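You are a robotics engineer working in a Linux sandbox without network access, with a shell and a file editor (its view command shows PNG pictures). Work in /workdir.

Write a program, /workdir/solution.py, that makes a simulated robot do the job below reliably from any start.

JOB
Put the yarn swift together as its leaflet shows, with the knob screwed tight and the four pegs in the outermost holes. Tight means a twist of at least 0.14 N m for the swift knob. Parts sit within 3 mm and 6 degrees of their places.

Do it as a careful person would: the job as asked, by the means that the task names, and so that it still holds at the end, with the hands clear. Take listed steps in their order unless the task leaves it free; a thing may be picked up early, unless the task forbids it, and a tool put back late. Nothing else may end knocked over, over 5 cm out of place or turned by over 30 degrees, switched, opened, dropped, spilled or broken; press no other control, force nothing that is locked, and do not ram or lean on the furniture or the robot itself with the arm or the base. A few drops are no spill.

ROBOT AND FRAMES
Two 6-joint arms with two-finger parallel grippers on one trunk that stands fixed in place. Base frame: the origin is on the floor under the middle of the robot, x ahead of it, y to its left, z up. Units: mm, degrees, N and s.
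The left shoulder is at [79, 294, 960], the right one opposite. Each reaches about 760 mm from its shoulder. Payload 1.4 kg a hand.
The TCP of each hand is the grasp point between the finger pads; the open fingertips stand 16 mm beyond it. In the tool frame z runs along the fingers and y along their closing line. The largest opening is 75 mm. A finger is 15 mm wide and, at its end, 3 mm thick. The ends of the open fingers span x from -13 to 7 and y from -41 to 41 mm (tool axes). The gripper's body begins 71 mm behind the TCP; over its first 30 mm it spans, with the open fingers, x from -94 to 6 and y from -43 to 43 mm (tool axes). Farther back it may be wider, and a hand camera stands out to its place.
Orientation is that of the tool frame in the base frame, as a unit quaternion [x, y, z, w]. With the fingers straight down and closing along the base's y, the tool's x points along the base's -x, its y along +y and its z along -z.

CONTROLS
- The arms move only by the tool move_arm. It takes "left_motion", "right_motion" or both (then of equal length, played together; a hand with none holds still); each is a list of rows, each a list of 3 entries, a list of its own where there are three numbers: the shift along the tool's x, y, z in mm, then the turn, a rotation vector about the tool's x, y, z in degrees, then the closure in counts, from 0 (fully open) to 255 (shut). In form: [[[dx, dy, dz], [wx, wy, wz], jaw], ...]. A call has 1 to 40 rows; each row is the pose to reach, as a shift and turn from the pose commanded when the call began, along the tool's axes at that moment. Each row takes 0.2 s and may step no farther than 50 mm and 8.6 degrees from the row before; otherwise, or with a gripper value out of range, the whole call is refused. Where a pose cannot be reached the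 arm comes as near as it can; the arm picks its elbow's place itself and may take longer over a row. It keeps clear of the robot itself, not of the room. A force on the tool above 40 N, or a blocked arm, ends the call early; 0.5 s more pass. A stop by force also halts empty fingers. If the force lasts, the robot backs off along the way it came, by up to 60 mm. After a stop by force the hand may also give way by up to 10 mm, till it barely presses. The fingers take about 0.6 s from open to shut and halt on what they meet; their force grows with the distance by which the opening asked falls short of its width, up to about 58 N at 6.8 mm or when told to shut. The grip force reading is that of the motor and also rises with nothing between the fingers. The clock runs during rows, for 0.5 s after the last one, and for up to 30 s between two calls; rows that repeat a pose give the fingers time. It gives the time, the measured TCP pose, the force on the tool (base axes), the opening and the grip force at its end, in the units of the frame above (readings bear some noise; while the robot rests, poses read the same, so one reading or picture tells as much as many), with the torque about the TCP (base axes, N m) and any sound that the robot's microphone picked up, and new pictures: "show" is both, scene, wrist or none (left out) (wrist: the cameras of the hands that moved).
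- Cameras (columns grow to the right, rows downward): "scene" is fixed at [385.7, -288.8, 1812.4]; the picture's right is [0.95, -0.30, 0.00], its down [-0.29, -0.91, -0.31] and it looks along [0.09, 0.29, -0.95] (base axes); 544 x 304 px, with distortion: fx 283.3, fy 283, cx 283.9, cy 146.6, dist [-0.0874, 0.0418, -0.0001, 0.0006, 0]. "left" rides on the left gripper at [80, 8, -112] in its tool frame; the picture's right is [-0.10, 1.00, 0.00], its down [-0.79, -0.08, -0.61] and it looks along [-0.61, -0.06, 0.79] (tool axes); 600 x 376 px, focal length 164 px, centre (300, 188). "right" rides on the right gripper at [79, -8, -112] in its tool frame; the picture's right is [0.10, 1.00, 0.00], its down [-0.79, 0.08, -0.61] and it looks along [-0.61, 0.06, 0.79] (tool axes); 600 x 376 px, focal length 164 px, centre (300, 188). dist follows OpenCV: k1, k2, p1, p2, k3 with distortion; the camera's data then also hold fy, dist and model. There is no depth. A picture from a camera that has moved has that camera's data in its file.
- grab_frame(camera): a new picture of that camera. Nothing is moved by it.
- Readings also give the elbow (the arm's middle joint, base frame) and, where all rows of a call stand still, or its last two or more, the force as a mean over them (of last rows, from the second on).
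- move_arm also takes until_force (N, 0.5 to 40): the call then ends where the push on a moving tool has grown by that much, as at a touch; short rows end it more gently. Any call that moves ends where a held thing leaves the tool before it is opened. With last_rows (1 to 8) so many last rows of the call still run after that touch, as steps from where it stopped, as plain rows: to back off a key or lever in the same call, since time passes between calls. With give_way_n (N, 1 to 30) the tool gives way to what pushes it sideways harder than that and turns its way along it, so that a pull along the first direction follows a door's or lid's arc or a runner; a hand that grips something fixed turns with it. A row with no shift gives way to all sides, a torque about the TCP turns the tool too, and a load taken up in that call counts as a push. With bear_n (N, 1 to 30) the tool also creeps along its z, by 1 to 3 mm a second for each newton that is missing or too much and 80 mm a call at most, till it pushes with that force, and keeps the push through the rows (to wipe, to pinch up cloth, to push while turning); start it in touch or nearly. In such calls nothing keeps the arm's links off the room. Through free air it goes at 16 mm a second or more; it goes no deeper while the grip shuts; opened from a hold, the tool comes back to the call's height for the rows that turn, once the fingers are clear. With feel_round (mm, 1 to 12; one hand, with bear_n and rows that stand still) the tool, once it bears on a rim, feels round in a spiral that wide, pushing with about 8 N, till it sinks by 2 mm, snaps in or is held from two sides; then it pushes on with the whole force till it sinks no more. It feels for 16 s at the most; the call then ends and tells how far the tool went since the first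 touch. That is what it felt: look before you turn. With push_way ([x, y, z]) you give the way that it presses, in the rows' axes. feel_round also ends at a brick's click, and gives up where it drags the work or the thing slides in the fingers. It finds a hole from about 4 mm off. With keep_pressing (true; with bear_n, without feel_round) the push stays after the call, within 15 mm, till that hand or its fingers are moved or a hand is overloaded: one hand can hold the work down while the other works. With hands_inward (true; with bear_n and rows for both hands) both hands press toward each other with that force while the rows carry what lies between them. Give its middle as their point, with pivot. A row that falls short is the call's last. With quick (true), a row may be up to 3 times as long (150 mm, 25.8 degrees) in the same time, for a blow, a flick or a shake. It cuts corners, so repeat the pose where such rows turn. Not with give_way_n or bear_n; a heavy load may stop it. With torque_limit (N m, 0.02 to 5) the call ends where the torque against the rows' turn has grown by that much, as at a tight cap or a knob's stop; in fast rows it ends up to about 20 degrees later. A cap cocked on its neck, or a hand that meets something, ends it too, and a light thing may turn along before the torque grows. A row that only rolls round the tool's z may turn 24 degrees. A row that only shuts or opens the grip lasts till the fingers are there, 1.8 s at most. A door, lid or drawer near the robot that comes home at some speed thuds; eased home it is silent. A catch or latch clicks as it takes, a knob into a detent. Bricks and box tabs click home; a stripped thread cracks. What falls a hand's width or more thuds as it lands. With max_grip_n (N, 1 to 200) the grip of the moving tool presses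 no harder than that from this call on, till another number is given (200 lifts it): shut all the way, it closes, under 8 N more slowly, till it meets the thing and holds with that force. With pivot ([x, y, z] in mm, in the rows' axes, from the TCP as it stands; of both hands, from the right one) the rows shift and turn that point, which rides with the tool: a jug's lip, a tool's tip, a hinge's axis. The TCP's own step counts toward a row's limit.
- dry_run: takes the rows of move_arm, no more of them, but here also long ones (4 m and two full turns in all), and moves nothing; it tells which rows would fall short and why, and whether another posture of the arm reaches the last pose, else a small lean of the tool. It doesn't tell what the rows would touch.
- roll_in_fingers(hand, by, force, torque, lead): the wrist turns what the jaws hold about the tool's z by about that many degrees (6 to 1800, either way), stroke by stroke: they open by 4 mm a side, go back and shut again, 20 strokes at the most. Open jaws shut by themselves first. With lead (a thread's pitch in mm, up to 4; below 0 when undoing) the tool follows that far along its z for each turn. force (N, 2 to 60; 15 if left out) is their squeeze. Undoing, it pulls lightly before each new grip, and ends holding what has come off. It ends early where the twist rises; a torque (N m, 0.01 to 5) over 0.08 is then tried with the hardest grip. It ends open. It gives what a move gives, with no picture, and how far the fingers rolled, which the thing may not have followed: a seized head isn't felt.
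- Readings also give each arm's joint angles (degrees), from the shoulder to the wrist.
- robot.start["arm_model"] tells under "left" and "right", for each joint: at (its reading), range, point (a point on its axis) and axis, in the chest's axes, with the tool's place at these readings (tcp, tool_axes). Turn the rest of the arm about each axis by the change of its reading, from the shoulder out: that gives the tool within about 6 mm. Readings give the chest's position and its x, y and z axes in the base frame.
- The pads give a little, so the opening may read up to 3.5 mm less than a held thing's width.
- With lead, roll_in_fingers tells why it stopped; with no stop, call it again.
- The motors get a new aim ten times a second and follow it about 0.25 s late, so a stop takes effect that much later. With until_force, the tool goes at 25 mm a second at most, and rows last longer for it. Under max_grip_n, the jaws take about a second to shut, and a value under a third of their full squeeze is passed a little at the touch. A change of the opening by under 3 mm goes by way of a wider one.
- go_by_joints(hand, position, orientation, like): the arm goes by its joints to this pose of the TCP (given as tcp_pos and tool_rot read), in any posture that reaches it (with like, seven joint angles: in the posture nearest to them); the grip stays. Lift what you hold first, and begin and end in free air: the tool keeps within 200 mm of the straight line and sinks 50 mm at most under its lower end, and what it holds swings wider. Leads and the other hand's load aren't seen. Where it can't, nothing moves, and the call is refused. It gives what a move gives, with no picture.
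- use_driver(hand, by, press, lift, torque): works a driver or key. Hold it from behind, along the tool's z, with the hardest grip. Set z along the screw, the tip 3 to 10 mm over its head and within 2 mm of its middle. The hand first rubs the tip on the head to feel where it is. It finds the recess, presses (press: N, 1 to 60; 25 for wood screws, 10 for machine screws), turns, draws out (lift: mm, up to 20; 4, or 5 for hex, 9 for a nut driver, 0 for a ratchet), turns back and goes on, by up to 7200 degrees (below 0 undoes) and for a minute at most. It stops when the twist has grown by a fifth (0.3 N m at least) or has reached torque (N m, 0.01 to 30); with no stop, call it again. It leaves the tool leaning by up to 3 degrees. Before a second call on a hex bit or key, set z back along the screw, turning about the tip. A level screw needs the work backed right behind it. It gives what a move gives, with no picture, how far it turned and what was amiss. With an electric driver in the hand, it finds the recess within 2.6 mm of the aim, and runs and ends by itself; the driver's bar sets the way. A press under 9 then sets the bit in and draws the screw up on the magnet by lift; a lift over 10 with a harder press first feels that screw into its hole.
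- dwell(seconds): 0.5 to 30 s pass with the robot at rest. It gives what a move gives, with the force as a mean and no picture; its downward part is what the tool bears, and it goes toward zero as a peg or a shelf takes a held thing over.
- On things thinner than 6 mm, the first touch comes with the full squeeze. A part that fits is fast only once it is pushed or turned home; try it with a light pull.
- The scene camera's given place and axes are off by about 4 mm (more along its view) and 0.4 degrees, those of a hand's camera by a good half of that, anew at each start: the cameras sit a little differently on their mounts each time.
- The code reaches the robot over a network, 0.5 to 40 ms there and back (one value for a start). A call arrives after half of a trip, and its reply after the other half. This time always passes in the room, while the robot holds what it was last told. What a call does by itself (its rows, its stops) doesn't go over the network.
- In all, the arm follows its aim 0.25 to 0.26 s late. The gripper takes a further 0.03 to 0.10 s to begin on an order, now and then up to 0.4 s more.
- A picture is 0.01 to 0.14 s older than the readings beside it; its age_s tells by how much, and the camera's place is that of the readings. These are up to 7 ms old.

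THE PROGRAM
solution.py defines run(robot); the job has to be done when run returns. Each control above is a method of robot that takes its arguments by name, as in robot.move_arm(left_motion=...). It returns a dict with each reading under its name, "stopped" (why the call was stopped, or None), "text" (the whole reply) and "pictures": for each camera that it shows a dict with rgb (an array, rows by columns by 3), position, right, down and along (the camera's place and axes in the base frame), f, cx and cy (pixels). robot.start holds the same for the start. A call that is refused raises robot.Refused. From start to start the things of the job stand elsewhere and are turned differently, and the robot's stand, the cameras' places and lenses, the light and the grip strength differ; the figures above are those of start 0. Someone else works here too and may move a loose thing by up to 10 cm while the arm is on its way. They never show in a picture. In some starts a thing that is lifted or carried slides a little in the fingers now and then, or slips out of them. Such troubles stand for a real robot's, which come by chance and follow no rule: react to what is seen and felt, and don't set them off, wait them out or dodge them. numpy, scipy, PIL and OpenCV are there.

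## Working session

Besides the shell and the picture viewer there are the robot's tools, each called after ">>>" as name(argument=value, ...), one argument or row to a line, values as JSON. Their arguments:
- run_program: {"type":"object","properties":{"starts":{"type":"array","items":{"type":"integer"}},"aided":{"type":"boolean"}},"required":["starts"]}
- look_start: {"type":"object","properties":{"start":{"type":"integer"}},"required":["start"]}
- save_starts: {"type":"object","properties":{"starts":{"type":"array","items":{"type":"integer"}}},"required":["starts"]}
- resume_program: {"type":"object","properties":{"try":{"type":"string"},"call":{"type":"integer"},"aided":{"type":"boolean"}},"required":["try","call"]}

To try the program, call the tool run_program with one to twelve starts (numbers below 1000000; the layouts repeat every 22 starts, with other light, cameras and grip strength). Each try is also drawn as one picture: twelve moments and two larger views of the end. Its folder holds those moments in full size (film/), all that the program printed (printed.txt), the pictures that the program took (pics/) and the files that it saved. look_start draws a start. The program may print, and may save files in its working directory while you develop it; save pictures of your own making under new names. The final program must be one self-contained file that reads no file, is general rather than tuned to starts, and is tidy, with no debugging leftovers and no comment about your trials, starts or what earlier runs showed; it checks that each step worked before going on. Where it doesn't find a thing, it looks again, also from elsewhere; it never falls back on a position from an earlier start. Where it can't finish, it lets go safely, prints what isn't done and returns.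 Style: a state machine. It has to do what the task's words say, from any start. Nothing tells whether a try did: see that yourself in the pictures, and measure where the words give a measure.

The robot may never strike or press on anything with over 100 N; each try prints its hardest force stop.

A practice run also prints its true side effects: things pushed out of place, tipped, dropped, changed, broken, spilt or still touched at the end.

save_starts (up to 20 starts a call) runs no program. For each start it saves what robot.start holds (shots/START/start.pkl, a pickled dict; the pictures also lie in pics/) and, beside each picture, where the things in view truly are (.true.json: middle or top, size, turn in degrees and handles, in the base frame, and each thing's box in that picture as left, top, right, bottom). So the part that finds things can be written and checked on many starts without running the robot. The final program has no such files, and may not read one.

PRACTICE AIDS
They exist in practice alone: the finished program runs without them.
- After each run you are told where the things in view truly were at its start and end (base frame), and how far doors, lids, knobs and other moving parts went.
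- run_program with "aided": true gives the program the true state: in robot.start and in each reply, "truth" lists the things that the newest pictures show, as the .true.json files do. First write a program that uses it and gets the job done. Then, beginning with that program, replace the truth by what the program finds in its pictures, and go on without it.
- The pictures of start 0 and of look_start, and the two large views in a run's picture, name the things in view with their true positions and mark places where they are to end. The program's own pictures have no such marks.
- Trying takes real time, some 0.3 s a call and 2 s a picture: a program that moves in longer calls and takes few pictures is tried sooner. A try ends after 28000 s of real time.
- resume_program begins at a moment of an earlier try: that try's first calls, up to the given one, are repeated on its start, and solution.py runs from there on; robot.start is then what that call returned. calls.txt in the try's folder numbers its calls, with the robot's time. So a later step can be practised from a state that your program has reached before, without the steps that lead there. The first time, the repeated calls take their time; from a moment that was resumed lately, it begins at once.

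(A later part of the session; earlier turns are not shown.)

```bash
cd /workdir && cat src/50_bench.py src/60_find.py
```

```text
# ------------------------------------------------------------------------- the bench and its map

ON_PLANE = np.array([1., 1., 0., 0., 0., .4])
FREE = np.array([1., 1., 1., 1., 1., 1.])
Z_TURN = np.array([0., 0., 0., 0., 0., 1.])
FINGER_ROOM = 16.
STAND_FRONT, STAND_TOP = 155., 895.


def grasps(kind):
    """Tool poses in a part's frame that pinch it, and how awkward each is."""
    shape, headings = SHAPES[kind], np.arange(0, 360, 15)
    if shape.boxes:
        offsets = np.array([20, 34, 46, 62, 80, 100])[:4 if shape.length < 300 else None]
        rolls = (0,) if shape.length < 300 else np.arange(-21, 22, 3)
        offset, heading, pitch, roll = grid(np.r_[-offsets, offsets], (0, 180), np.arange(-10, 41, 10), rolls).T
        cost = (abs(offset) / 45) ** 2 + (roll / 6) ** 2
    else:
        pitches = np.arange(10, 66, 5) if kind == 'peg' else np.arange(-24, 49, 6)
        offset, heading, pitch, roll = grid((0,), headings, pitches, (0,)).T
        cost = np.zeros(len(offset))
    R = spin(X, roll) @ aim(heading, pitch)
    place = np.outer(offset, X) - R @ (.5, 0, 2 if kind == 'peg' else 9)
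    if kind == 'peg':
        place[:, 2] += 88
    else:
        tips = np.vstack(on_both_fingers(FINGER[:6], shape.width + FINGER_ROOM))
        place[:, 2] = 2. - (R @ tips.T)[:, 2].min(1)
    return pose(R, place), cost + ((pitch - (35 if kind == 'peg' else 22)) / 18) ** 2


class Plan:
    """Which hand takes a part, how, and to which seat."""

    def __init__(self, hand, part, grasp, seat, cost):
        self.hand, self.part, self.grasp, self.seat, self.cost = hand, part, grasp, seat, cost


class Bench:
    """Both hands and what is known of the things before them."""

    def __init__(self, robot):
        self.robot = robot
        self.hands = [Hand(robot, side) for side in ('left', 'right')]
        self.things, self.view = {}, None

    def match(self, hand, view, *sought):
        """Fit the hand and the things to a picture; `sought` ones may be far off."""
        things = list(self.things.values())
        if np.trace(hand.node.cov[3:, 3:]) > .6:
            align(view, things, hand.node)
        for thing in sought:
            align(view, things, thing)
        return Fit([view], things)

    def age(self, hand):
        """Allow for the little that things may have moved since the last look."""
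        for thing in self.things.values():
            if thing is hand.load:
                thing.T, thing.cov = hand.hold, np.zeros((6, 6))
                thing.doubt((.25, .25, 1.5, 0, 0, 0), shift(hand.T[:3, 3]))
                thing.doubt((0, 0, 0, .7, 2, .5), hand.T)
            elif thing.kind == 'lower' and thing.parent:
                thing.doubt((.1, .1, 0, .1, .1, 1))
            elif thing.kind != 'board' and thing.parent is None:
                thing.doubt(ON_PLANE * .15)

    def look(self, hand, part=None, doubt=None):
        """Take a picture and correct everything by it. What doesn't match is sought farther off."""
        view, sought = hand.view(), []
        self.age(hand)
        fit = self.match(hand, view)
        suspects = [(thing, Z_TURN * 12 if thing.parent else (3, 3, 0, 0, 0, 10)) for thing in fit.things
                    if thing.kind == 'base' or thing.kind == 'lower' and thing.parent is self.things.get('base')]
        for suspect, sigma in suspects + [(part, doubt)] * bool(part):
            riders = [thing for thing in fit.things if suspect in thing.lineage()]
            if fit.match(*riders) < .72 and (suspect is part or fit.shown(*riders) > 20):
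                known = suspect.cov
                suspect.doubt(sigma, hand.T if suspect is hand.load else None)
                wider = self.match(hand, view, *sought, suspect)
                if wider.match(*riders) > fit.match(*riders) + .1:
                    fit, sought = wider, sought + [suspect]
                else:
                    suspect.cov = known
        around = [thing for thing in fit.things if thing is not hand.load]
        if fit.match(*around) < .65:
            hand.unsettle()
            fit = max(fit, self.match(hand, view, *sought), key=lambda f: f.match(*around))
        if fit.match(*around) < .5:
            return None
        if hand.load in sought:
            hand.hold = fit.corrected(hand.load)
        fit.keep()
        hand.learn()
        view.node, self.view = Node(view.node.world()), view
        return fit

    def gaps(self, points, spare=()):
        """How far points are from the table, the robot's stand and, less a margin, from the things."""
        gaps = np.minimum(points[..., 2] - TABLE_TOP, np.maximum(points[..., 0] - STAND_FRONT, points[..., 2] - STAND_TOP))
        for thing in self.things.values():
            if thing not in spare and not any(hand.load is thing for hand in self.hands):
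                margin = 0 if thing.kind == 'board' else 2.5
                gaps = np.minimum(gaps, thing.shape.distance(apply(inv(thing.world()), points)) - margin)
        return gaps

    def clearance(self, tools, width, spare=(), load=None):
        """How far the gripper, with a load in it, stays from everything else at these poses."""
        balls = gripper_balls(width)
        if load:
            hull = apply(load.T, load.shape.hull())
            balls = np.vstack([balls, np.c_[hull, np.zeros(len(hull))]])
        return (self.gaps(apply(tools, balls[:, :3]), spare) - balls[:, 3]).min(-1)

    def plan(self, part, seats, lift, extra=0., hands=None):
        """The easiest way to take a part to one of the seats, coming from `lift` mm above it."""
        def strain(hand, tools, height):
            room = np.minimum(hand.calibration.inverse(tools)[1], hand.calibration.inverse(above(tools, height))[1] + 1)
            return np.where(room > 4, 14 / np.maximum(room, 4), np.inf)

        holds, awkward = grasps(part.kind)
        opening, best = part.shape.width + FINGER_ROOM, None
        for hand in hands or self.hands:
            picks = part.world() @ holds
            cost = awkward + strain(hand, picks, 22)
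            usable = np.flatnonzero(cost < np.inf)
            usable = usable[np.argsort(cost[usable])][:400]
            if len(usable):
                gap = self.clearance(picks[usable], opening, [part])
                usable = usable[gap > 1][:120]
            if len(usable) == 0:
                continue
            total = cost[usable, None] + extra + strain(hand, seats @ holds[usable, None], lift)
            for flat in np.argsort(total, None)[:300]:
                i, k = np.unravel_index(flat, total.shape)
                if total[i, k] >= (best.cost if best else np.inf):
                    break
                if self.clearance(above(seats[k] @ holds[usable[i]], 3), part.shape.width + 12, [part]) > 1:
                    best = Plan(hand, part, holds[usable[i]], k, total[i, k])
        return best

    @staticmethod
    def within_reach(hand, tools):
        """The poses, drawn toward the arm's foot as far as it takes to reach them."""
        for _ in range(5):
            inward = unit((hand.kinematics.points[0] - tools[..., :3, 3]) * (1, 1, 0))
            tools = shift(inward * np.clip(4 - hand.calibration.inverse(tools)[1], 0, 40)[..., None]) @ tools
        return tools

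    def climb(self, hand, start, height):
        """True joint angles on the way up from a pose."""
        return hand.calibration.inverse(self.within_reach(hand, above(start, height * np.r_[0, eased(height, 25)])))[0]

    def rise(self, hand, height):
        hand.follow(self.climb(hand, hand.T, height)[1:])

    def travel(self, hand, goal, width=None):
        """Go to a pose through free air, over the things in the way."""
        if hand.adrift:
            hand.anchor()
        top, best = max(hand.T[2, 3], goal[2, 3]), None
        for level in (0, top, top + 25, top + 50, top + 80, top + 120, top + 160):
            up, down = (self.climb(hand, T, max(level - T[2, 3], 0)) for T in (hand.T, goal))
            ends = hand.calibration.forward(np.array([up[-1], down[-1]]))
            length = max(norm(ends[1, :3, 3] - ends[0, :3, 3]), 5 * abs(down[-1] - up[-1]).max())
            probes = up[-1] + np.outer(np.linspace(0, 1, int(length / 12) + 2), down[-1] - up[-1])
            gap = self.clearance(hand.calibration.forward(probes), max(hand.width, width or 0), load=hand.load).min()
            if best is None or gap > best[0]:
                across = up[-1] + np.outer(eased(length, 36), down[-1] - up[-1])
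                best = gap, np.vstack([up[1:] if level > hand.T[2, 3] else up[:0], across,
                                       down[-2::-1] if level > goal[2, 3] else down[:0]])
            if gap > 15:
                break
        if best[0] < 3:
            raise Trouble(f'there is no free way for the {hand.side} hand')
        hand.follow(best[1], None if width is None else jaw_for(width))


# -------------------------------------------------------------------------------------- finding

BARS, DISCS = ('lower', 'upper', 'rack', 'base', 'foot'), ('spacer', 'knob', 'washer')
PEGS = ('peg1', 'peg2', 'peg3', 'peg4')
CELL = 4.
PLAN_X, PLAN_Y = np.arange(240, 841, CELL), np.arange(-720, 621, CELL)
PLAN = grid(PLAN_X, PLAN_Y)
LIGHT_WOOD, DARK_WOOD = (.25, .6, .03), (-.33, .73, -.04)
TINT_BESIDE_BOARD = dict(lower=LIGHT_WOOD, upper=LIGHT_WOOD, rack=LIGHT_WOOD, base=DARK_WOOD, foot=DARK_WOOD,
                         washer=DARK_WOOD, peg=DARK_WOOD, spacer=(.48, .33, 0), knob=(-.8, .21, -.03))


def on_plan(height):
    return np.c_[PLAN, np.full(len(PLAN), height)]


def blobs(likeness, weight, length, width, yaws, rim=14):
    """The best places for a bar or disc in a plan of the bench: score, x, y and yaw."""
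    weight, likeness = (a.reshape(len(PLAN_X), -1).astype(np.float32) for a in (weight, likeness))
    reach = int((np.hypot(length, width) / 2 + rim) / CELL) + 2
    offsets = grid(*[np.arange(-reach, reach + 1) * CELL] * 2)
    scores = []
    for yaw in yaws:
        local = offsets @ spin(Z, yaw)[:2, :2]
        out = (abs(local) - (length / 2, width / 2)).max(1) if length > width else norm(local, axis=1) - width / 2
        means = []
        for zone, least in ((out < -2, .55), ((out > 3) & (out < 3 + rim), .3)):
            kernel = (zone / zone.sum()).reshape(2 * reach + 1, -1).astype(np.float32)
            seen, found = (cv2.filter2D(a, -1, kernel, borderType=cv2.BORDER_CONSTANT) for a in (weight, weight * likeness))
            means.append(found / np.maximum(seen, least))
        scores.append(means[0] - means[1])
    score, yaw = np.max(scores, 0).ravel(), np.array(yaws)[np.argmax(scores, 0).ravel()]
    peaks = []
    while len(peaks) < 4 and score.max() > .15:
        i = score.argmax()
        peaks.append((score[i], *PLAN[i], yaw[i]))
        local = (PLAN - PLAN[i]) @ spin(Z, yaw[i])[:2, :2]
        score[(abs(local) < (length * .7, width)).all(1)] = 0
    return peaks


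class Finder(Bench):
    """Finds the things in the pictures, without knowing where they are."""

    def __init__(self, robot):
        super().__init__(robot)
        picture = robot.start['pictures']['scene']
        self.given_camera = frame([picture[axis] for axis in ('right', 'down', 'along')], picture['position'])
        self.scene_camera = Node(self.given_camera)

    def scene(self):
        """A new picture from the fixed camera, with the robot's arms left out."""
        view = View(self.robot.grab_frame(camera='scene')['pictures']['scene'], self.scene_camera)
        for hand in self.hands:
            for points in hand.limbs():
                view.hide(points)
        return view

    def find_board(self, view):
        """Place the board, and the fixed camera by it; gives the share of its edges that were seen."""
        self.scene_camera.put(self.given_camera, None, 0)
        uv = view.project(on_plan(BOARD_TOP))[0]
        bright, red, green = tints(view.soft)[view.pixels(uv)].T
        peaks = blobs((bright > 4.1) & (red < -.02) & (abs(green) < .11), view.shows(uv), *2 * BOARD_HALF,
                      np.arange(-110, -69, 2), 30)
        if not peaks or peaks[0][0] < .35:
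            return 0
        _, x, y, yaw = peaks[0]
        board = self.things['board'] = Node(pose(spin(Z, yaw), (x, y, BOARD_TOP)), None, ON_PLANE * 4, 'board')
        self.scene_camera.doubt((1, 1, 8, .1, .1, 0))
        for node in (board, self.scene_camera):
            align(view, [board], node)
        fit = Fit([view], [board])
        fit.keep()
        board.cov, self.scene_camera.cov = np.zeros((6, 6)), np.diag([1, 1, 1, .01, .01, .01])
        return fit.match(board)

    def candidates(self, kind, views, others):
        """Places where something of the part's colour and size lies."""
        shape, board = SHAPES[kind], self.things['board']
        points = on_plan(BOARD_TOP + min(shape.height, 20) / 2)
        over_board = (abs(apply(inv(board.T), points)[:, :2]) < BOARD_HALF).all(1)
        likeness, weight, clear = np.zeros((3, len(points)))
        for view in views:
            uv, seen = view.project(points)
            free = view.shows(uv, [apply(thing.world(), thing.shape.hull()) for thing in others if thing is not board])
            tint = tints(view.soft)[view.pixels(uv)]
            if (free & over_board).sum() > 500:
                unlike = (tint - np.median(tint[free & over_board], 0) - TINT_BESIDE_BOARD[kind]) / (.24, .2, .1)
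                sharpness = free * view.f * (view.node.world()[2, 3] - BOARD_TOP) / (seen ** 2).sum(1)
                likeness += sharpness * np.exp(-(unlike ** 2).sum(1) / 2)
                weight += sharpness
        usable = (weight > .05) & (over_board | (TINT_BESIDE_BOARD[kind] is not LIGHT_WOOD))
        return blobs(likeness / (weight + 1e-6), usable, shape.length, shape.width,
                     np.arange(-90, 90, 3) if shape.boxes else [0])

    def rests(self, kind, x, y, yaw):
        """Ways in which a part may lie near a place, on the board, on the table or leaning on the board's edge."""
        shape, board, flat = SHAPES[kind], self.things['board'].T, spin(Z, yaw)
        local = apply(inv(board), np.array([x, y, 0]))[:2]
        edge = np.argmax(abs(local) - BOARD_HALF)
        outward, beyond = board[:3, edge] * np.sign(local[edge]), abs(local[edge]) - BOARD_HALF[edge]
        reach = abs(outward @ flat[:, :2]) @ (shape.length, shape.width) / 2 if shape.boxes else shape.width / 2
        half, step = shape.height / 2, BOARD_TOP - TABLE_TOP - 1
        tilts = np.geomspace(np.radians(47), np.arcsin(step / 2 / reach), 30)
        overhangs = step / np.tan(tilts) - reach * np.cos(tilts) + half * np.sin(tilts)
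        ways = {}
        for change in (0, -4, 4):
            centre = np.array([x, y, 0]) + outward * change
            if beyond + change < 1:
                ways.setdefault('board', (pose(flat, centre + Z * BOARD_TOP), (3, 3, 0, 0, 0, 1.5)))
            elif beyond + change > reach:
                ways.setdefault('table', (pose(flat, centre + Z * (TABLE_TOP + 1)), (3, 3, 1, 0, 0, 1.5)))
            else:
                tilt = np.interp(beyond + change, overhangs, tilts)
                R = spin(np.cross(Z, outward), np.degrees(tilt)) @ flat
                centre[2] = TABLE_TOP + 1 + reach * np.sin(tilt) + half * np.cos(tilt)
                ways[change] = pose(R, centre - R[:, 2] * half), (2, 2, 1.5, 5, 1.5 if shape.boxes else 5, 1.5)
        return [Node(T, None, sigma, kind) for T, sigma in ways.values()]

    def settle(self, part, views, others):
        """Fit a guessed part to the pictures; gives the share of its edges that they bear out."""
        def shown(view):
            return view.edges(others + [part], [part])['weight'].sum()

        align(max(views, key=shown), others + [part], part)
        fit = Fit(views, others + [part], (3, 2), part)
        fit.keep()
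        return fit.match(part) * min(fit.shown(part) / 3, 1)

    def find(self, name, views):
        """Look for a part all over the bench; tells whether it was found."""
        kind, last = name.rstrip('1234'), self.things.get(name)
        others = [thing for thing in self.things.values() if last is None or last not in thing.lineage()]
        best, most = None, .75
        for score, x, y, yaw in self.candidates(kind, views, others):
            far = last is not None and norm(last.world()[:2, 3] - (x, y)) > 150
            for guess in self.rests(kind, x, y, yaw) if score + .9 > most else ():
                merit = score + self.settle(guess, views, others) - .15 * far
                if merit > most:
                    best, most = guess, merit
        if best:
            part = self.things.setdefault(name, best)
            part.T, part.cov, part.parent = best.T, best.cov * 4, None
            if kind == 'rack':
                for peg, x in zip(PEGS, (75, 25, -25, -75)):
                    self.things.setdefault(peg, Node(shift((x, 0, 4)), part, (.3, .3, 0, .7, .7, 0), 'peg'))
        return best is not None

    def tell_apart(self, views, *names):
        """Swap two bars of one size if their notches suit the pictures better that way."""
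        def evidence():
            fit = Fit(views, list(self.things.values()), (2,), a, b)
            return fit.shown(a, b) * (fit.match(a, b) - .6)

        a, b = (self.things[name] for name in names)
        before = evidence()
        a.T, a.cov, b.T, b.cov = b.T, b.cov, a.T, a.cov
        if evidence() < before:
            a.T, a.cov, b.T, b.cov = b.T, b.cov, a.T, a.cov

    def park(self, hand):
        """Draw a hand back; the left one no farther out than the board goes, as the room may end there."""
        end = self.things['board'].T[1, 3] + BOARD_HALF[0] if self.things else 0
        rest = pose(aim(0, 8), (285, np.clip(end, 280, 440), 970)) if hand.side == 'left' else pose(aim(-25, 8), (250, -490, 970))
        if norm(hand.T[:3, 3] - rest[:3, 3]) > 40:
            self.travel(hand, rest)

    def survey(self):
        """Find all things and calibrate both arms by them."""
        self.things = {}
        self.find_board(self.scene())
        for hand in self.hands:
            self.park(hand)
        views = [self.scene()]
        if self.find_board(views[0]) < .4:
            raise Trouble('the parts board is not to be seen')
        for name in BARS:
            self.find(name, views)
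        for hand in self.hands:
            self.make_room(hand)
            seen = self.overlook(hand)
            if len(seen) < 2:
                raise Trouble(f'the {hand.side} camera does not make out the board')
            views += seen
        for name in BARS + DISCS:
            if name not in self.things and not self.find(name, views):
                self.search(name)
        self.tell_apart(views, 'lower', 'upper')
        self.tell_apart(views, 'base', 'foot')

    def search(self, name):
        raise Trouble(f'the {name} is not to be found')

    def make_room(self, hand):
        for other in self.hands:
            if other is not hand:
                self.park(other)

    def overlook(self, hand, count=2):
        """Pictures from high above the hand's half of the board."""
        side, (x, y) = 1 if hand.side == 'left' else -1, self.things['board'].T[:2, 3]
        views = []
        for heading, pitch, ahead, aside, height in ((20, 0, -110, 290, 970), (55, 20, -90, 190, 945),
                                                     (0, 10, -160, 200, 990), (35, -10, -40, 260, 950)):
            if len(views) < count:
                tool = pose(aim(-side * heading, pitch), (x + ahead, y * .7 + side * aside, height))
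                self.travel(hand, self.within_reach(hand, tool), OPEN)
                if self.look(hand):
                    views.append(self.view)
        return views
```

```bash
cd /workdir && cat src/70_skills.py; cat dev/x17.py dev/head.py dev/log.py
```

```text
# --------------------------------------------------------------------------------------- skills

SLIDE = np.array([3., .3, 3., 1., 4., 1.])


class Lost(Trouble):
    """A part is not where it was thought to be."""

    def __init__(self, part):
        super().__init__(f'the {part.kind} is not where it was')
        self.part = part


class Worker(Finder):
    """What the hands can do with the parts."""

    def sight(self, hand, part, doubt=SLIDE):
        """Look at a part that should be in view."""
        fit = self.look(hand, part, doubt)
        if fit is None or fit.match(part) < .45:
            raise Lost(part)

    def pick(self, plan):
        hand, part = plan.hand, plan.part
        first, clear = part.world(), part.shape.height - plan.grasp[2, 3] + 24

        def grasp(height=0.):
            return self.within_reach(hand, above(part.world() @ plan.grasp, height))

        self.make_room(hand)
        self.travel(hand, grasp(clear + 22), part.shape.width + FINGER_ROOM)
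        for height in (clear, 0, 0, 0):
            self.sight(hand, part, ON_PLANE * 5)
            if norm(part.world()[:3, 3] - first[:3, 3]) > 6:
                raise Trouble(f'the {part.kind} lies elsewhere')
            miss = hand.T[:3, 3] - grasp()[:3, 3]
            if norm(miss[:2]) < 2 and -2 < miss[2] < 1.2:
                break
            hand.line(grasp(height), 8)
        hand.grip(0, rows=6)
        if not -4 < hand.width - part.shape.width < 6:
            hand.grip(part.shape.width + FINGER_ROOM)
            self.rise(hand, clear)
            raise Lost(part)
        part.doubt(ON_PLANE * 1.5)
        self.sight(hand, part, FREE * 2)
        part.put(part.world(), hand.node, 0)
        rolled = np.degrees(np.arcsin(plan.grasp[2, 1]))
        hand.load, hand.hold = part, about(apply(part.T, Z * 9), spin(part.T[:3, 0], rolled / 2 * np.sign(plan.grasp[1, 1]))) @ part.T
        self.rise(hand, 25)

    def let_go(self, hand, parent=None):
        part = hand.load
        hand.grip(part.shape.width + 12)
        part.put(part.world(), parent, FREE * 1.5)
        hand.load = None
        self.rise(hand, part.shape.height + 34 - (hand.T[2, 3] - part.world()[2, 3]) + 10)

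    def miss(self, hand, seat):
        """Where the held part is, seen from its seat."""
        return untwist(inv(seat()) @ hand.load.world())

    def hover(self, hand, seat, height, offset=1.3, turn=3.):
        """Bring the held part to just above a height over its seat, to within an offset and a turn."""
        part = hand.load
        for margin in (9, 5, 4, 4, 4):
            self.sight(hand, part)
            miss = self.miss(hand, seat)
            if norm(miss[:2]) < offset and abs(miss[5]) < turn and miss[2] < height + 11:
                break
            hand.line(above(seat(), height + margin) @ inv(part.T), 4)

    def feel_in(self, hand, seat, mouth):
        """Set the held part on the mouth of its fit and rub it round in a spiral till it sinks in."""
        shares = np.arange(1, 15) / 14
        hand.line(above(seat(), mouth - 7) @ inv(hand.load.T), 3)
        for radii in ((1, 3), (3, 4.5), (4.5, 6)):
            if self.miss(hand, seat)[2] < mouth - 4:
                break
            round_trip = shift(spin(Z, shares * 360)[:, :, 0] * np.interp(shares, (0, 1), radii)[:, None])
            tools = round_trip @ above(seat(), mouth - 3) @ inv(hand.load.T)
            hand.trace(tools, push=-6 * Z, at=seat()[:3, 3])
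        return self.miss(hand, seat)[2] < mouth - 4

    def lower_onto(self, hand, seat, mouth):
        """Bring the held part down on its seat; it meets bolt or hole `mouth` mm above that."""
        part = hand.load
        self.travel(hand, self.within_reach(hand, above(seat(), mouth + 22) @ inv(part.T)))
        for _ in range(3):
            self.hover(hand, seat, mouth)
            if self.feel_in(hand, seat, mouth):
                break
            self.rise(hand, 10)
        else:
            raise Trouble(f'the {part.kind} does not go in')
        if part.kind in ('foot', 'upper'):
            hand.line(above(seat(), 16) @ inv(part.T), 5)
            self.hover(hand, seat, 9, 4, .6)
        hand.line(above(seat(), -3) @ inv(part.T), 4)
        self.sight(hand, part)

    def pull(self, part):
        """Hook the shut fingers behind a bar that lies too far off, and draw it nearer."""
        T, best = part.world(), None
        inward = T[:3, 1] * -np.sign(T[0, 1])
        hull = apply(T, part.shape.hull() * (1, 1, .5) + Z * 9)
        way = next((d for d in range(10, 85, 5) if self.gaps(hull + inward * (d + 5), [part]).min() < 5), 85)
        if way < 20:
            raise Trouble(f'there is no room to draw the {part.kind} nearer')
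        offset, heading, pitch, roll = grid(range(-60, 61, 20), range(-30, 31, 15), range(30, 56, 5), (-90, 0, 90)).T
        R = aim(bearing(-inward) + heading, pitch) @ spin(Z, roll)
        behind = part.shape.width / 2 + 5 + 15 * np.tan(np.radians(pitch + 8))
        starts = pose(R, T[:3, 3] + np.outer(offset, T[:3, 0]) - np.outer(behind, inward) + Z * 3.5 - R @ (2, 0, 16))
        for hand in self.hands:
            room = np.minimum(hand.calibration.inverse(starts)[1], hand.calibration.inverse(above(starts, 22))[1])
            cost = np.where(room > 4, 14 / np.maximum(room, 4) + (offset / 25) ** 2 + pitch / 12, np.inf)
            for i in np.argsort(cost):
                if cost[i] >= (best[0] if best else np.inf):
                    break
                path = shift(np.outer(np.linspace(0, way + 8, 6), inward)) @ starts[i]
                if self.clearance(above(path, 3), 0, [part]).min() > 2 and self.clearance(starts[i], 0) > -2.5:
                    best = cost[i], hand, starts[i]
        if best is None:
            raise Trouble(f'the {part.kind} is out of reach')
        _, hand, start = best
        self.make_room(hand)
        self.travel(hand, self.within_reach(hand, above(start, 40)), 0)
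        for height in (20, 0, 0, 0):
            self.sight(hand, part, ON_PLANE * 5)
            if norm(part.world()[:3, 3] - T[:3, 3]) > 6:
                raise Trouble(f'the {part.kind} lies elsewhere')
            if hand.T[2, 3] < start[2, 3] + 1.5:
                break
            hand.line(above(start, height), 8)
        for gone in np.linspace(0, way + 4, 4)[1:]:
            hand.line(shift(inward * gone - Z * 2) @ start, 6, push=inward * 2 - Z * 3)
            part.put(shift(inward * ((hand.T[:3, 3] - start[:3, 3]) @ inward - 5)) @ T, None, (4, 8, 0, 0, 0, 3))
            self.look(hand, part, ON_PLANE * 5)
        hand.line(shift(inward * (way - 6) + Z * 25) @ start)
        self.sight(hand, part, (6, 20, 0, 0, 0, 5))

    def turn_arms(self, angle):
        """Straddle a spoke with the fingers and lead it round the bolt."""
        lower, best = self.things['lower'], None
        turning = [thing for thing in self.things.values() if lower in thing.lineage()]
        spokes = [0, 180] + [90, 270] * (self.things['upper'] in turning)
        spoke, radius, heading, pitch = grid(spokes, (80, 110, 140), (0, 180), range(-10, 41, 10)).T
        R = aim(heading, pitch)
        holds = pose(spin(Z, spoke)) @ pose(R, np.outer(radius, X) + Z * 6 - R @ (2, 0, 16))
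        for share in (1, 2, 3, 4):
            arc = lower.world() @ pose(spin(Z, np.linspace(0, angle / share, 7)))[:, None] @ holds
            for hand in self.hands:
                room = np.minimum(hand.calibration.inverse(arc)[1].min(0),
                                  hand.calibration.inverse(above(arc[[0, -1]], 25))[1].min(0))
                cost = np.where(room > 6, 40 / np.maximum(room, 6) + abs(pitch - 15) / 30 - radius / 100, np.inf)
                for i in np.argsort(cost):
                    if cost[i] >= (best[0] if best else np.inf):
                        break
                    if self.clearance(arc[0, i], 46) > 1 and self.clearance(arc[:, i], 46, turning).min() > 4:
                        best = cost[i], hand, holds[i]
            if best:
                break
        else:
            raise Trouble('no hand can turn the arms')
        _, hand, hold = best
        self.make_room(hand)
        self.travel(hand, self.within_reach(hand, above(lower.world() @ hold, 40)), 46)
        for height in (18, 0):
            self.sight(hand, lower, Z_TURN * 4)
            hand.line(above(lower.world() @ hold, height), 8)
        hand.grip(33)
        arc = lower.world() @ pose(spin(Z, angle / share * eased(abs(angle / share), 5)))
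        hand.trace(arc @ hold)
        lower.T = lower.T @ pose(spin(Z, angle / share))
        lower.doubt(Z_TURN * 2)
        self.things['base'].doubt(ON_PLANE * 2)
        hand.grip(42)
        self.rise(hand, 35)
        self.sight(hand, lower, Z_TURN * 8)

    def on_bolt(self, height, yaw=0.):
        return shift(self.things['base'].world()[:3, 3] + Z * height) @ pose(spin(Z, yaw))

    def stroke(self, hand, hold):
        """The first and last yaw of the widest clockwise turn of the knob that a hand can follow."""
        yaws = bearing(self.on_bolt(0)[:3, 3] - hand.kinematics.points[0]) - bearing(-hold[:3, 0]) + np.arange(-90, 91, 4)
        tools = self.on_bolt(72, yaws) @ hold
        room = np.minimum(hand.calibration.inverse(tools)[1], hand.calibration.inverse(above(tools, 20))[1] + 4)
        blocked = np.flatnonzero(np.r_[1, (room < 10) | (self.clearance(tools, 44, [self.things['knob']]) < 1), 1])
        i = np.argmax(np.diff(blocked))
        return yaws[max(blocked[i + 1] - 2, 0)], yaws[blocked[i]]



    def tighten(self):
        """Screw the knob down, stroke by stroke, till it takes more than the twist that is asked."""
        knob, base = self.things['knob'], self.things['base']

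        def merit(option):
            _, hold, first, last = option
            return min(first - last, 160) - 60 * abs(hold[2, 0] + .25)

        holds = above(grasps('knob')[0][:13], 2)
        hand, hold, first, last = max(((hand, hold, *self.stroke(hand, hold)) for hand in self.hands for hold in holds),
                                      key=merit)
        if first - last < 24:
            raise Trouble('no hand can turn the knob')

        def tools(start, end, rate=7.5):
            return self.on_bolt(knob.T[2, 3], np.linspace(start, end, int(abs(end - start) / rate) + 2)[1:]) @ hold

        self.make_room(hand)
        self.travel(hand, self.within_reach(hand, self.on_bolt(knob.T[2, 3] + 35, first) @ hold), 46)
        yaw, snug, idle = first, False, [.06]
        for _ in range(int(3200 / (first - last)) + 6):
            base.doubt((1, 1, 0, 0, 0, 6 if snug else 2))
            self.sight(hand, knob, FREE * 2)
            hand.line(self.on_bolt(knob.T[2, 3], yaw) @ hold, 6)
            hand.grip(0, 20 if snug else 13, rows=3)
            if abs(hand.width - knob.shape.width) > 4:
                raise Trouble('the fingers did not meet the knob')
            for end in [yaw - 10] if snug else np.linspace(first, last, int((first - last) / 46) + 2)[1:]:
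                hand.trace(tools(yaw, end, 3 if snug else 7.5), push=-3.5 * Z)
                knob.T[2, 3] = max(knob.T[2, 3] - (yaw - end) / 360, 72.5)
                yaw, twist = end, hand.torque[2] - np.median(idle)
                if twist > .08:
                    break
                idle.append(hand.torque[2])
            if snug and twist > .15:
                hand.trace(tools(yaw, yaw), 2, jaw=jaw_for(46))
                self.rise(hand, 35)
                return
            snug = twist > .08
            back = (first + last) / 2 + 5 if snug else first
            hand.trace(tools(yaw, back), 3, jaw=jaw_for(46))
            yaw = back
            knob.doubt((0, 0, .3, 0, 0, 0))
        raise Trouble('the knob does not get tight')
def report(b, s):
    th = things_from_truth(s); B = b.things['board'].T; W = th['board'].T @ inv(B)
    o = f'board {(B[:2,3]-th["board"].T[:2,3]).round(0)} {bearing(B[:3,0])+90:.1f} '
    for n in BARS + DISCS:
        if n not in b.things: o += f'| {n} NONE '; continue
        if n not in th: o += f'| {n} ?? '; continue
        c = lambda T: apply(T, Z * min(SHAPES[n].height, 22) / 2)
        d = c(W @ b.things[n].world()) - c(th[n].world())
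        if norm(d) > 2.5: o += f'| {n} {d.round(0)} '
        if lean(b.things[n].T) > 2: o += f'({n} {lean(b.things[n].T):.0f}) '
    return o
def run(robot):
    robot = Rec(robot); OVERLAY[0] = (robot, 'ov'); b = Worker(robot)
    try: b.survey()
    except Trouble as e: print('TROUBLE', e)
    print(report(b, start_number()))
# ---- development harness (never part of the final file)
import pickle, json, os, io, sys, time
np.set_printoptions(linewidth=220, suppress=True, precision=2)
_G = globals()
class _P(pickle.Pickler):
    def persistent_id(self, o):
        if isinstance(o, type) and _G.get(o.__name__) is o and o.__module__ == _G['Node'].__module__: return ('cls', o.__name__)
        if isinstance(o, Rec): return ('robot',)
    def reducer_override(self, o):
        t = type(o)
        if _G.get(t.__name__) is t and t.__module__ == _G['Node'].__module__ and not isinstance(o, (Rec, BaseException)):
            return object.__new__, (t,), o.__dict__
        return NotImplemented
class _U(pickle.Unpickler):
    def persistent_load(self, p):
        return _G[p[1]] if p[0] == 'cls' else self.robot
def save_state(obj, name):
    with open(name, 'wb') as f: _P(f).dump(obj)
def load_state(name, robot):
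    u = _U(open(name, 'rb')); u.robot = robot; return u.load()
def _pack(r):
    r = dict(r)
    r['pictures'] = {k: dict(p, rgb=cv2.imencode('.png', p['rgb'])[1]) for k, p in (r.get('pictures') or {}).items()}
    return r
def _unpack(r):
    r = dict(r)
    r['pictures'] = {k: dict(p, rgb=cv2.imdecode(p['rgb'], 1)) for k, p in r['pictures'].items()}
    return r
class Rec:
    "records all replies; counts calls"
    def __init__(self, robot, n=0):
        self.r, self.start, self.Refused, self.n, self.last = robot, robot.start, robot.Refused, n, robot.start
        self.f = open('replies.pkl', 'wb'); pickle.dump((n, 'start', {}, _pack(robot.start)), self.f); self.truth = {}; self.spent = {}
    def __getattr__(self, name):
        def call(**kw):
            t0 = time.time(); r = getattr(self.r, name)(**kw); self.n += 1; self.last = r; self.spent[name] = self.spent.get(name, 0) + time.time() - t0
            pickle.dump((self.n, name, kw, _pack(r)), self.f); self.f.flush()
            for t in r.get('truth') or []: self.truth[t['name']] = t
            if r.get('stopped'): print('  STOP', self.n, r['text'][:300])
            return r
        return call
def read_replies(path):
    out = []
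    with open(path, 'rb') as f:
        try:
            while True: out.append(pickle.load(f))
        except EOFError: return out
class Replay(Rec):
    class Refused(Exception): pass
    def __init__(self, path, n=0):
        self.log = {x[0]: x for x in read_replies(path)}; self.n = max(n, min(self.log)); self.start = self.last = _unpack(self.log[self.n][3]); self.truth = {}
    def __getattr__(self, name):
        def call(**kw):
            self.n += 1
            if self.n not in self.log or self.log[self.n][1] != name: raise SystemExit(f'replay ends at {self.n} {name}')
            self.last = _unpack(self.log[self.n][3])
            for t in self.last.get('truth') or []: self.truth[t['name']] = t
            return self.last
        return call
def overlay(view, things, z=2):
    im = view.rgb.copy(); im[view.hidden > 0] *= .8
    im = cv2.resize(im.astype(np.uint8)[:, :, ::-1], None, fx=z, fy=z, interpolation=cv2.INTER_CUBIC)
    e = view.edges(things)
    if len(e['uv']):
        off, sc = view.measure(e, 2); good = ((abs(off) < 1) & (sc > .25)).any(1)
        for p, g in zip(e['uv'], good):
            cv2.circle(im, tuple(np.round(((p + .5) * z - .5) * 16).astype(int)), 9, (0, 255, 0) if g else (0, 0, 255), -1, cv2.LINE_AA, 4)
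    return im
OVERLAY = [None]
def draw_fit(f):
    if OVERLAY[0] is not None:
        os.makedirs(OVERLAY[0][1], exist_ok=True)
        cv2.imwrite(f'{OVERLAY[0][1]}/{OVERLAY[0][0].n:04d}.jpg', overlay(f.views[-1], f.things)[::-1, ::-1], [1, 92])
_keep = Fit.keep
def _keep2(self):
    _keep(self)
    if not isinstance(self.views[0], FingerView): draw_fit(self)
Fit.keep = _keep2
def true_things(s):
    T = {}
    for ss in (s % 22, s % 22 + 22):
        for c in ('scene', 'left', 'right'):
            p = f'/workdir/shots/{ss}/pics/000_{c}.true.json'
            if os.path.exists(p):
                for t in json.load(open(p))['things']: T.setdefault((t['name'], round(t['centre'][0]) if t['name'] == 'swift arm' else 0), t)
    return T
def things_from_truth(s):
    T = true_things(s)
    lo = min((t for t in T.values() if t['name'] == 'swift arm'), key=lambda t: t['centre'][0])
    c = np.array(lo['centre']) + [-65, -30, -9]; th = {}
    B = th['board'] = Node(pose(spin(Z, -90), c), None, 0, 'board')
    th['rack'] = Node(shift((-255, -50, 0)), B, 0, 'rack')
    th['base'] = Node(pose(spin(Z, -45), c + [-50, 0, 0]), None, ON_PLANE, 'base')
    th['lower'] = Node(pose(spin(Z, -90), c + [65, 30, 0]), None, ON_PLANE, 'lower')
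    th['upper'] = Node(pose(spin(Z, -90), c + [126, -30, 0]), None, ON_PLANE, 'upper')
    for i in range(4): th[f'peg{i}'] = Node(shift((-180 - 50 * i, -50, 4)), B, (.3, .3, 0, 1, 1, 0), 'peg')
    for t in T.values():
        n = t['name'].split()[-1]
        if n in ('foot', 'spacer', 'washer', 'knob'):
            th[n] = Node(pose(spin(Z, t['yaw']), (*t['centre'][:2], t['centre'][2] - SHAPES[n].height / 2)), None, ON_PLANE if not t['tilt'] else (2, 2, 2, 15, 15, 1), n)
    return th
def start_number():
    return int(os.getcwd().split('start')[-1])
def tw(T): return untwist(T).round(2)
def _wrap_look():
    old = Bench.look
    def look(self, hand, part=None, *a, **kw):
        f = old(self, hand, part, *a, **kw); fr = sys._getframe(1); part = part or hand.load
        if fr.f_code.co_name == 'sight': fr = fr.f_back
        o = f"{self.robot.n:4d} {hand.side[0]} {fr.f_code.co_name:10s} " + ('FAIL' if f is None else f'{f.match(*f.things):.2f}') + f" tcp{hand.T[:3,3].round(1)} F{hand.force} w{hand.width}"
        if part is not None and f is not None and part in f.things:
            W = part.world(); c = apply(W, Z * part.shape.height / 2)
            o += f" {part.kind} {f.match(part):.2f}/{f.shown(part):.0f} {c.round(1)} y{bearing(W[:3,0]):.1f} t{lean(W):.1f}"
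            ts = [t for t in self.robot.last.get('truth') or [] if t['name'].split()[-1] in (part.kind, 'arm' if part.kind in ('lower', 'upper') else '')]
            if ts:
                t = min(ts, key=lambda t: norm(t['centre'] - c)); o += f" TRUE d{(c - t['centre']).round(1)} y{t['yaw']:.0f} t{t['tilt']}"
        if 'seat' in fr.f_locals and hand.load and callable(fr.f_locals['seat']): o += f" miss{self.miss(hand, fr.f_locals['seat']).round(1)}"
        print(o); return f
    Bench.look = look
LOOK = Bench.look
_wrap_look()
def desc(p):
    if p is None: return 'NONE'
    G=p.grasp; return f"{p.part.kind} {p.hand.side[0]} c{p.cost:4.1f} off{G[0,3]:4.0f} pitch{np.degrees(np.arcsin(-G[2,0])):3.0f} roll{np.degrees(np.arcsin(G[2,1])):3.0f} seat{p.seat:2d}"
def resume(robot, path):
    n = int(path.split('_')[-1].split('.')[0]); robot = Rec(robot, n); OVERLAY[0] = (robot, 'ov')
    b = load_state(path, robot)
    for h in b.hands:
        if len(h.calibration.x) == 42:
            o = h.calibration.x; h.kinematics = Kinematics(pickle.load(open('/workdir/shots/0/start.pkl', 'rb')), h.side); C = h.calibration = Calibration(h.kinematics); C.cov *= .1
            C.x[:24:4], C.x[C.SHIFT], C.x[C.FOOT] = dict(left=([-0.22, 0.58, 0.57, 0.99, -2.52, 1.66], [6.25, 6.3, 2.71], [.66, -1.06, -1.38, 0.09, -0.9, 0.27]), right=([-0.02, 0.01, -0.28, -5.2, 0.48, 2.51], [-19.6, -0.75, 1.53], [-3.6, .8, -0.78, -0.13, -0.49, -0.1]))[h.side]
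            h.predict(0)
    for h in b.hands:
        if not hasattr(h.calibration, 'prior'): h.calibration.prior = Calibration(h.kinematics).prior
    return robot, b
Hand.strain = np.zeros(6)

_feel = Worker.feel_in
def feel_in(self, hand, seat, mouth):
    n = self.robot.n; r = _feel(self, hand, seat, mouth); print(f'{self.robot.n:4d}   feel_in', r, 'circles', self.robot.n - n - 1, self.miss(hand, seat)[:3].round(1), hand.force); return r
Worker.feel_in = feel_in
```

```bash
cd /workdir && cat dev/x3.py dev/x8.py dev/x13.py dev/x14.py dev/x15.py dev/rp.py dev/ov.py dev/mk dev/f3.py dev/tracer.py
```

```text
def fit_part(b, name, parent, z, ys, mouth, keep=False):
    th = b.things; base = th[parent]; part = th[name]
    seats = pose(spin(Z, np.array(ys, float)), Z * z)
    for k in range(3):
        p = b.plan(part, base.world() @ seats, mouth + 8); print(desc(p))
        try:
            b.pick(p); break
        except Trouble as e: print('trouble', e)
    b.lower_onto(p.hand, lambda: base.world() @ seats[p.seat], mouth)
    if not keep:
        b.let_go(p.hand, base); b.sight(p.hand, part, FREE * 3); print('seated', tw(inv(seats[p.seat]) @ part.T))
        part.T = seats[p.seat]; part.cov = np.diag([.1, .1, .1, 0, 0, 0])
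    save(b)
    return p.hand
def save(b):
    save_state(b, f'state_{b.robot.n}.pkl'); print('SAVED', b.robot.n, b.robot.spent)
def run(robot):
    robot, b = resume(robot, '/workdir/runs/018_start0/state_266.pkl')
    th = b.things; L, R = b.hands; part = th['knob']; base = th['base']; hand = R; mouth = 10
    def tr(tag):
        T = {t['name']: t for t in robot.last['truth']}
        print(f'{robot.n:4d} {tag}', robot.last['t'], *[f"{k.split()[-1]}{T[k]['centre']}y{T[k]['yaw']}t{T[k]['tilt']}" for k in ('swift knob', 'swift base', 'swift arm') if k in T], 'F', hand.force, hand.torque, 'lag', hand.lag - hand.strain, [l for l in robot.last['text'].split('\n') if not l.startswith(('left', 'right', 'chest', 't:'))])
    b.look(hand); b.look(hand)
    G = inv(hand.hold); yaws = np.arange(-180, 180, 2.)
    axis = lambda z: shift(base.world()[:3, 3] + Z * z)
    def span(G, z):
        mid = bearing(base.world()[:3, 3] - hand.kinematics.points[0]) - bearing(-G[:3, 0]); ys = mid + np.arange(-48, 49, 4.)
        room = hand.calibration.inverse(axis(z) @ pose(spin(Z, ys)) @ G)[1]; return ys[room > 10][[-1, 0]]
    hi, lo = span(G, 92); print('span', hi, lo)
    seat = lambda: axis(72) @ pose(spin(Z, hi))
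    b.travel(hand, b.within_reach(hand, above(seat(), mouth + 22) @ inv(part.T)))
    b.hover(hand, seat, mouth)
    hand.line(above(seat(), mouth - 5) @ inv(part.T), 3); tr('down'); b.sight(hand, part); save(b)
    shares = np.arange(1, 15) / 14
    for radii in ((1, 3), (3, 1)):
        tools = shift(spin(Z, shares * 360)[:, :, 0] * np.interp(shares, (0, 1), radii)[:, None]) @ above(seat(), mouth - 3) @ inv(part.T)
        hand.follow(hand.calibration.inverse(tools)[0], push=-6 * Z); tr('circle')
    b.sight(hand, part); y0 = bearing(base.world()[:3, 0])
    for stroke in range(12):
        z = part.world()[2, 3] - base.world()[2, 3]
        for a, c in ((hi, (hi + lo) / 2), ((hi + lo) / 2, lo)) if stroke < 2 else ((hi, lo),):
            hand.follow(hand.calibration.inverse(axis(z - 1) @ pose(spin(Z, a + (c - a) * eased(a - c, 10))) @ G)[0], push=-4 * Z); tr('turn')
        if stroke == 0: b.sight(hand, part); save(b)
        hand.follow(hand.true_q[None], jaw=jaw_for(44), push=(0, 0, 0)); hand.grip(44, rows=1)
        if hand.load: hand.load = None
        part.put(axis(part.world()[2, 3] - base.world()[2, 3]), base, (.5, .5, 1, 1, 1, 0))
        hand.follow(hand.calibration.inverse(axis(z) @ pose(spin(Z, lo + (hi - lo) * eased(hi - lo, 11))) @ G)[0]); tr('back')
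        base.doubt(ON_PLANE * (2, 2, 1, 1, 1, 10)); th['lower'].doubt(Z_TURN * 5); b.look(hand, base, ON_PLANE * (3, 3, 1, 1, 1, 40)); print('     knob z', part.T[2, 3], 'lower', bearing(th['lower'].world()[:3, 0]))
        if abs(bearing(base.world()[:3, 0]) - y0) > 8: break
        hand.grip(0, rows=4)
    b.rise(hand, 50); save(b)
def tracer(robot, b, names):
    old = Hand.send
    def send(self, commands, jaws, **o):
        try: old(self, commands, jaws, **o)
        finally:
            fr = sys._getframe(1)
            while fr.f_code.co_name in ('follow', 'trace', 'line', 'grip', 'rise'): k = fr.f_code.co_name; fr = fr.f_back
            if TRACE[0]:
                ts = [t for t in robot.last.get('truth') or [] if t['name'].split()[-1] in names]
                print(f'{robot.n:4d}   {k} t{robot.last["t"]} {self.T[:3,3].round(1)} F{self.force} M{self.torque} w{self.width}', *[f"{t['name'].split()[-1]}{t['centre']}y{t['yaw']}t{t['tilt']}" for t in ts if norm(t['centre'] - self.T[:3, 3]) < NEAR[0]], [l for l in robot.last['text'].split('\n') if not l.startswith(('left', 'right', 'chest', 't:'))] or '')
    Hand.send = send
TRACE, NEAR = [True], [300]
def run(robot):
    robot, b = resume(robot, '/workdir/runs/025_start0/state_340.pkl')
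    th = b.things; L, R = b.hands; base = th['base']
    names = ['knob', 'base']; tracer(robot, b, names)
    th['knob'].T = shift((0, 0, 73.2)); th['knob'].cov = np.diag([.3, .3, .3, 0, 0, 0])
    b.rise(L, 35)
    b.tighten(); base.doubt(ON_PLANE * (1, 1, 0, 0, 0, 8)); th['lower'].doubt(Z_TURN * 5); b.look(L); save(b)
    names[:] = ['peg']; NEAR[0] = 45
    yaws = np.arange(0, 360, 15.)
    holes = [(th[a], x) for a in ('lower', 'upper') for x in (-200, 200)]
    seats = np.concatenate([a.world() @ pose(spin(Z, yaws), (x, 0, 2)) for a, x in holes])
    part = th['peg0']; p = b.plan(part, seats, 30); print(desc(p), seats[p.seat][:3, 3]); hand = p.hand
    b.pick(p); save(b)
    arm, x = holes[p.seat // 24]
    seat = lambda: arm.world() @ pose(spin(Z, yaws[p.seat % 24]), (x, 0, 2))
    b.travel(hand, b.within_reach(hand, above(seat(), 16 + 22) @ inv(part.T)))
    b.hover(hand, seat, 16); save(b)
    hand.line(above(seat(), 16 - 7) @ inv(part.T), 3); b.sight(hand, part); print(b.miss(hand, seat)); save(b)
def run(robot):
    robot, b = resume(robot, '/workdir/runs/028_start0/state_373.pkl')
    th = b.things; L, R = b.hands; base = th['base']; hand = L; part = th['peg0']
    names = ['peg', 'knob']; NEAR[0] = 215; tracer(robot, b, names)
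    arm, x = th['upper'], -200; yaw = 15 * 15
    seat = lambda: arm.world() @ pose(spin(Z, yaw), (x, 0, 2))
    print(b.miss(hand, seat))
    hand.line(above(seat(), -1) @ inv(part.T), 3); b.sight(hand, part)
    for F in (0, 2.5, 5):
        if F: hand.line(above(seat(), 0) @ inv(part.T), 3, push=-F * Z); b.sight(hand, part)
        hand.line(above(seat(), 7) @ inv(part.T), 3); b.sight(hand, part)
    hand.line(above(seat(), 0) @ inv(part.T), 3, push=-2 * Z)
    hand.line(above(seat(), 0) @ inv(part.T), 3)
    hand.grip(26); part.put(part.world(), arm, FREE * 1.5); hand.load = None
    b.sight(hand, part, FREE * 2); print(tw(inv(seat()) @ part.world()))
    b.rise(hand, 70); b.sight(hand, part, FREE * 2); print(tw(inv(seat()) @ part.world())); save(b)
def run(robot):
    robot, b = resume(robot, '/workdir/runs/028_start0/state_373.pkl')
    th = b.things; L, R = b.hands; base = th['base']; hand = L; part = th['peg0']
    arm, x = th['upper'], -200; yaw = 15 * 15
    arm.T = upright(arm.T); th['lower'].T = upright(th['lower'].T)
    seat = lambda: arm.world() @ pose(spin(Z, yaw), (x, 0, 2))
    def rel(): return (apply(inv(arm.world()), part.world()[:3, 3]) - (x, 0, 2)).round(1)
    def check(tag):
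        level, cov = arm.T, arm.cov
        arm.doubt((0, 0, 0, 0, 1, 0)); f = LOOK(b, hand, arm, (0, 0, 0, 0, 2, 0))
        t = [t for t in robot.last['truth'] if t['name'] == 'swift arm' and t['tilt'] > 90][0]
        r = rel(); print(f'{robot.n}    {tag} {f and round(f.match(arm), 2)} rel{r} lean {lean(arm.world()):.1f} true tilt {180 - t["tilt"]} yaw {t["yaw"]} est {bearing(arm.world()[:3, 0]):.1f}')
        arm.T, arm.cov = upright(arm.T), cov
        return r[2] < 12.5
    for off in ((1.6, 0), (0, 1.6), (-2.4, 0), (0, -2.4), (3.2, 0), (0, 3.2), (-1.7, -1.7), (2.5, -2.5), (0, -1), (1, 0)):
        s = lambda: arm.world() @ pose(spin(Z, yaw), (x + off[0], off[1], 2))
        b.rise(hand, 12)
        for k in range(4):
            hand.line(above(s(), 20) @ inv(part.T), 4); LOOK(b, hand, part, SLIDE)
            if norm(b.miss(hand, s)[:2]) < .7: break
        print(robot.n, 'off', off, 'hover', k, rel())
        hand.line(above(s(), 10) @ inv(part.T), 3)
        if check('down'): continue
        sh = np.arange(1, 13) / 12
        hand.trace(shift(np.outer(3.5 * np.sin(sh * 2 * np.pi), arm.world()[:3, 0])) @ above(s(), 10) @ inv(part.T))
        if check('radial'): continue
        hand.trace(shift(spin(Z, sh * 360)[:, :, 0] * 3.5 * np.minimum(sh * 4, 1)[:, None]) @ above(s(), 10) @ inv(part.T))
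        check('circle')
"usage: rp.py RUN [extra.py]  : replays solution.py on the recorded replies"
import sys, glob, os
d=glob.glob(f'/workdir/runs/{sys.argv[1]}*')[0]
os.makedirs('/tmp/rp/x_start'+d.split('start')[-1],exist_ok=True); os.chdir('/tmp/rp/x_start'+d.split('start')[-1])
_src=d+'/solution.py' if os.environ.get('OLD') else '/workdir/solution.py'
exec(compile(open(_src).read(),_src,'exec'))
_R=Replay(d+'/replies.pkl'); _R.spent={}
def _init(self,robot,n=0): pass
Rec.__new__=lambda cls,*a: _R if cls is Rec else object.__new__(cls)
Replay.__init__=_init
for f in sys.argv[2:]: exec(open('/workdir/'+f).read())
run(_R)
import sys,cv2,glob
sys.path.insert(0,'/workdir/dev')
from show import tile
d=sys.argv[1]; ns=eval(sys.argv[2]); cols=int(sys.argv[3]) if len(sys.argv)>3 else 2
box=eval(sys.argv[4]) if len(sys.argv)>4 else (200,180,1000,752); z=float(sys.argv[5]) if len(sys.argv)>5 else 1
d=glob.glob(f'/workdir/runs/{d}*/ov')[0] if not d.startswith('/') else d
ims=[]
for n in ns:
    im=cv2.imread(f'{d}/{n:04d}.jpg')
    if im is None: print('no',n); continue
    im=cv2.resize(im[box[1]:box[3],box[0]:box[2]],None,fx=z,fy=z,interpolation=cv2.INTER_AREA if z<1 else cv2.INTER_CUBIC); cv2.putText(im,str(n),(5,22),0,.7,(0,0,255),2); ims.append(im)
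cv2.imwrite('/workdir/v/s.png',tile(ims,cols))
#!/bin/bash
cd /workdir; cat src/*.py "$@" > solution.py
exec(open('/workdir/solution.py').read())
class Still:
    def __init__(s, st): s.start = st
    def grab_frame(s, camera): return s.start
for s in eval(sys.argv[1]):
    st=pickle.load(open(f'shots/{s}/start.pkl','rb')); th=things_from_truth(s); t=time.time()
    b=Worker(Still(st)); v=b.scene(); ok=b.find_board(v)
    if not ok: print(s,'NO BOARD'); continue
    B=b.things['board'].T; W=th['board'].T@inv(B)
    o=f'{s:2d} board {(B[:2,3]-th["board"].T[:2,3]).round(0)} {bearing(B[:3,0])+90:.1f} '
    for n in ('lower','upper','rack','base','foot','spacer','knob','washer'):
        b.find(n,[v])
    for pair in (('lower','upper'),('base','foot')):
        if all(n in b.things for n in pair): b.tell_apart([v],*pair)
    for n in ('lower','upper','rack','base','foot','spacer','knob','washer'):
        if n not in b.things: o+=f'| {n} NONE '; continue
        if n not in th: o+=f'| {n} ?? '; continue
        c=lambda T: apply(T,Z*min(SHAPES[n].height,22)/2)
        d=c(W@b.things[n].world())-c(th[n].world())
        if norm(d)>3.5: o+=f'| {n} {d.round(0)} '
        if lean(b.things[n].T)>2: o+=f'({n} {lean(b.things[n].T):.0f}) '
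    print(o,f'{time.time()-t:.1f}s')
def tracer(robot, b, names):
    old = Hand.send
    def send(self, commands, jaws, **o):
        try: old(self, commands, jaws, **o)
        finally:
            fr = sys._getframe(1)
            while fr.f_code.co_name in ('follow', 'trace', 'line', 'grip', 'rise'): k = fr.f_code.co_name; fr = fr.f_back
            if TRACE[0]:
                ts = [t for t in robot.last.get('truth') or [] if t['name'].split()[-1] in names]
                print(f'{robot.n:4d}   {k} t{robot.last["t"]} {self.T[:3,3].round(1)} F{self.force} M{self.torque} w{self.width}', *[f"{t['name'].split()[-1]}{t['centre']}y{t['yaw']}t{t['tilt']}" for t in ts if norm(t['centre'] - self.T[:3, 3]) < NEAR[0]], [l for l in robot.last['text'].split('\n') if not l.startswith(('left', 'right', 'chest', 't:'))] or '')
    Hand.send = send
TRACE, NEAR = [True], [300]
```

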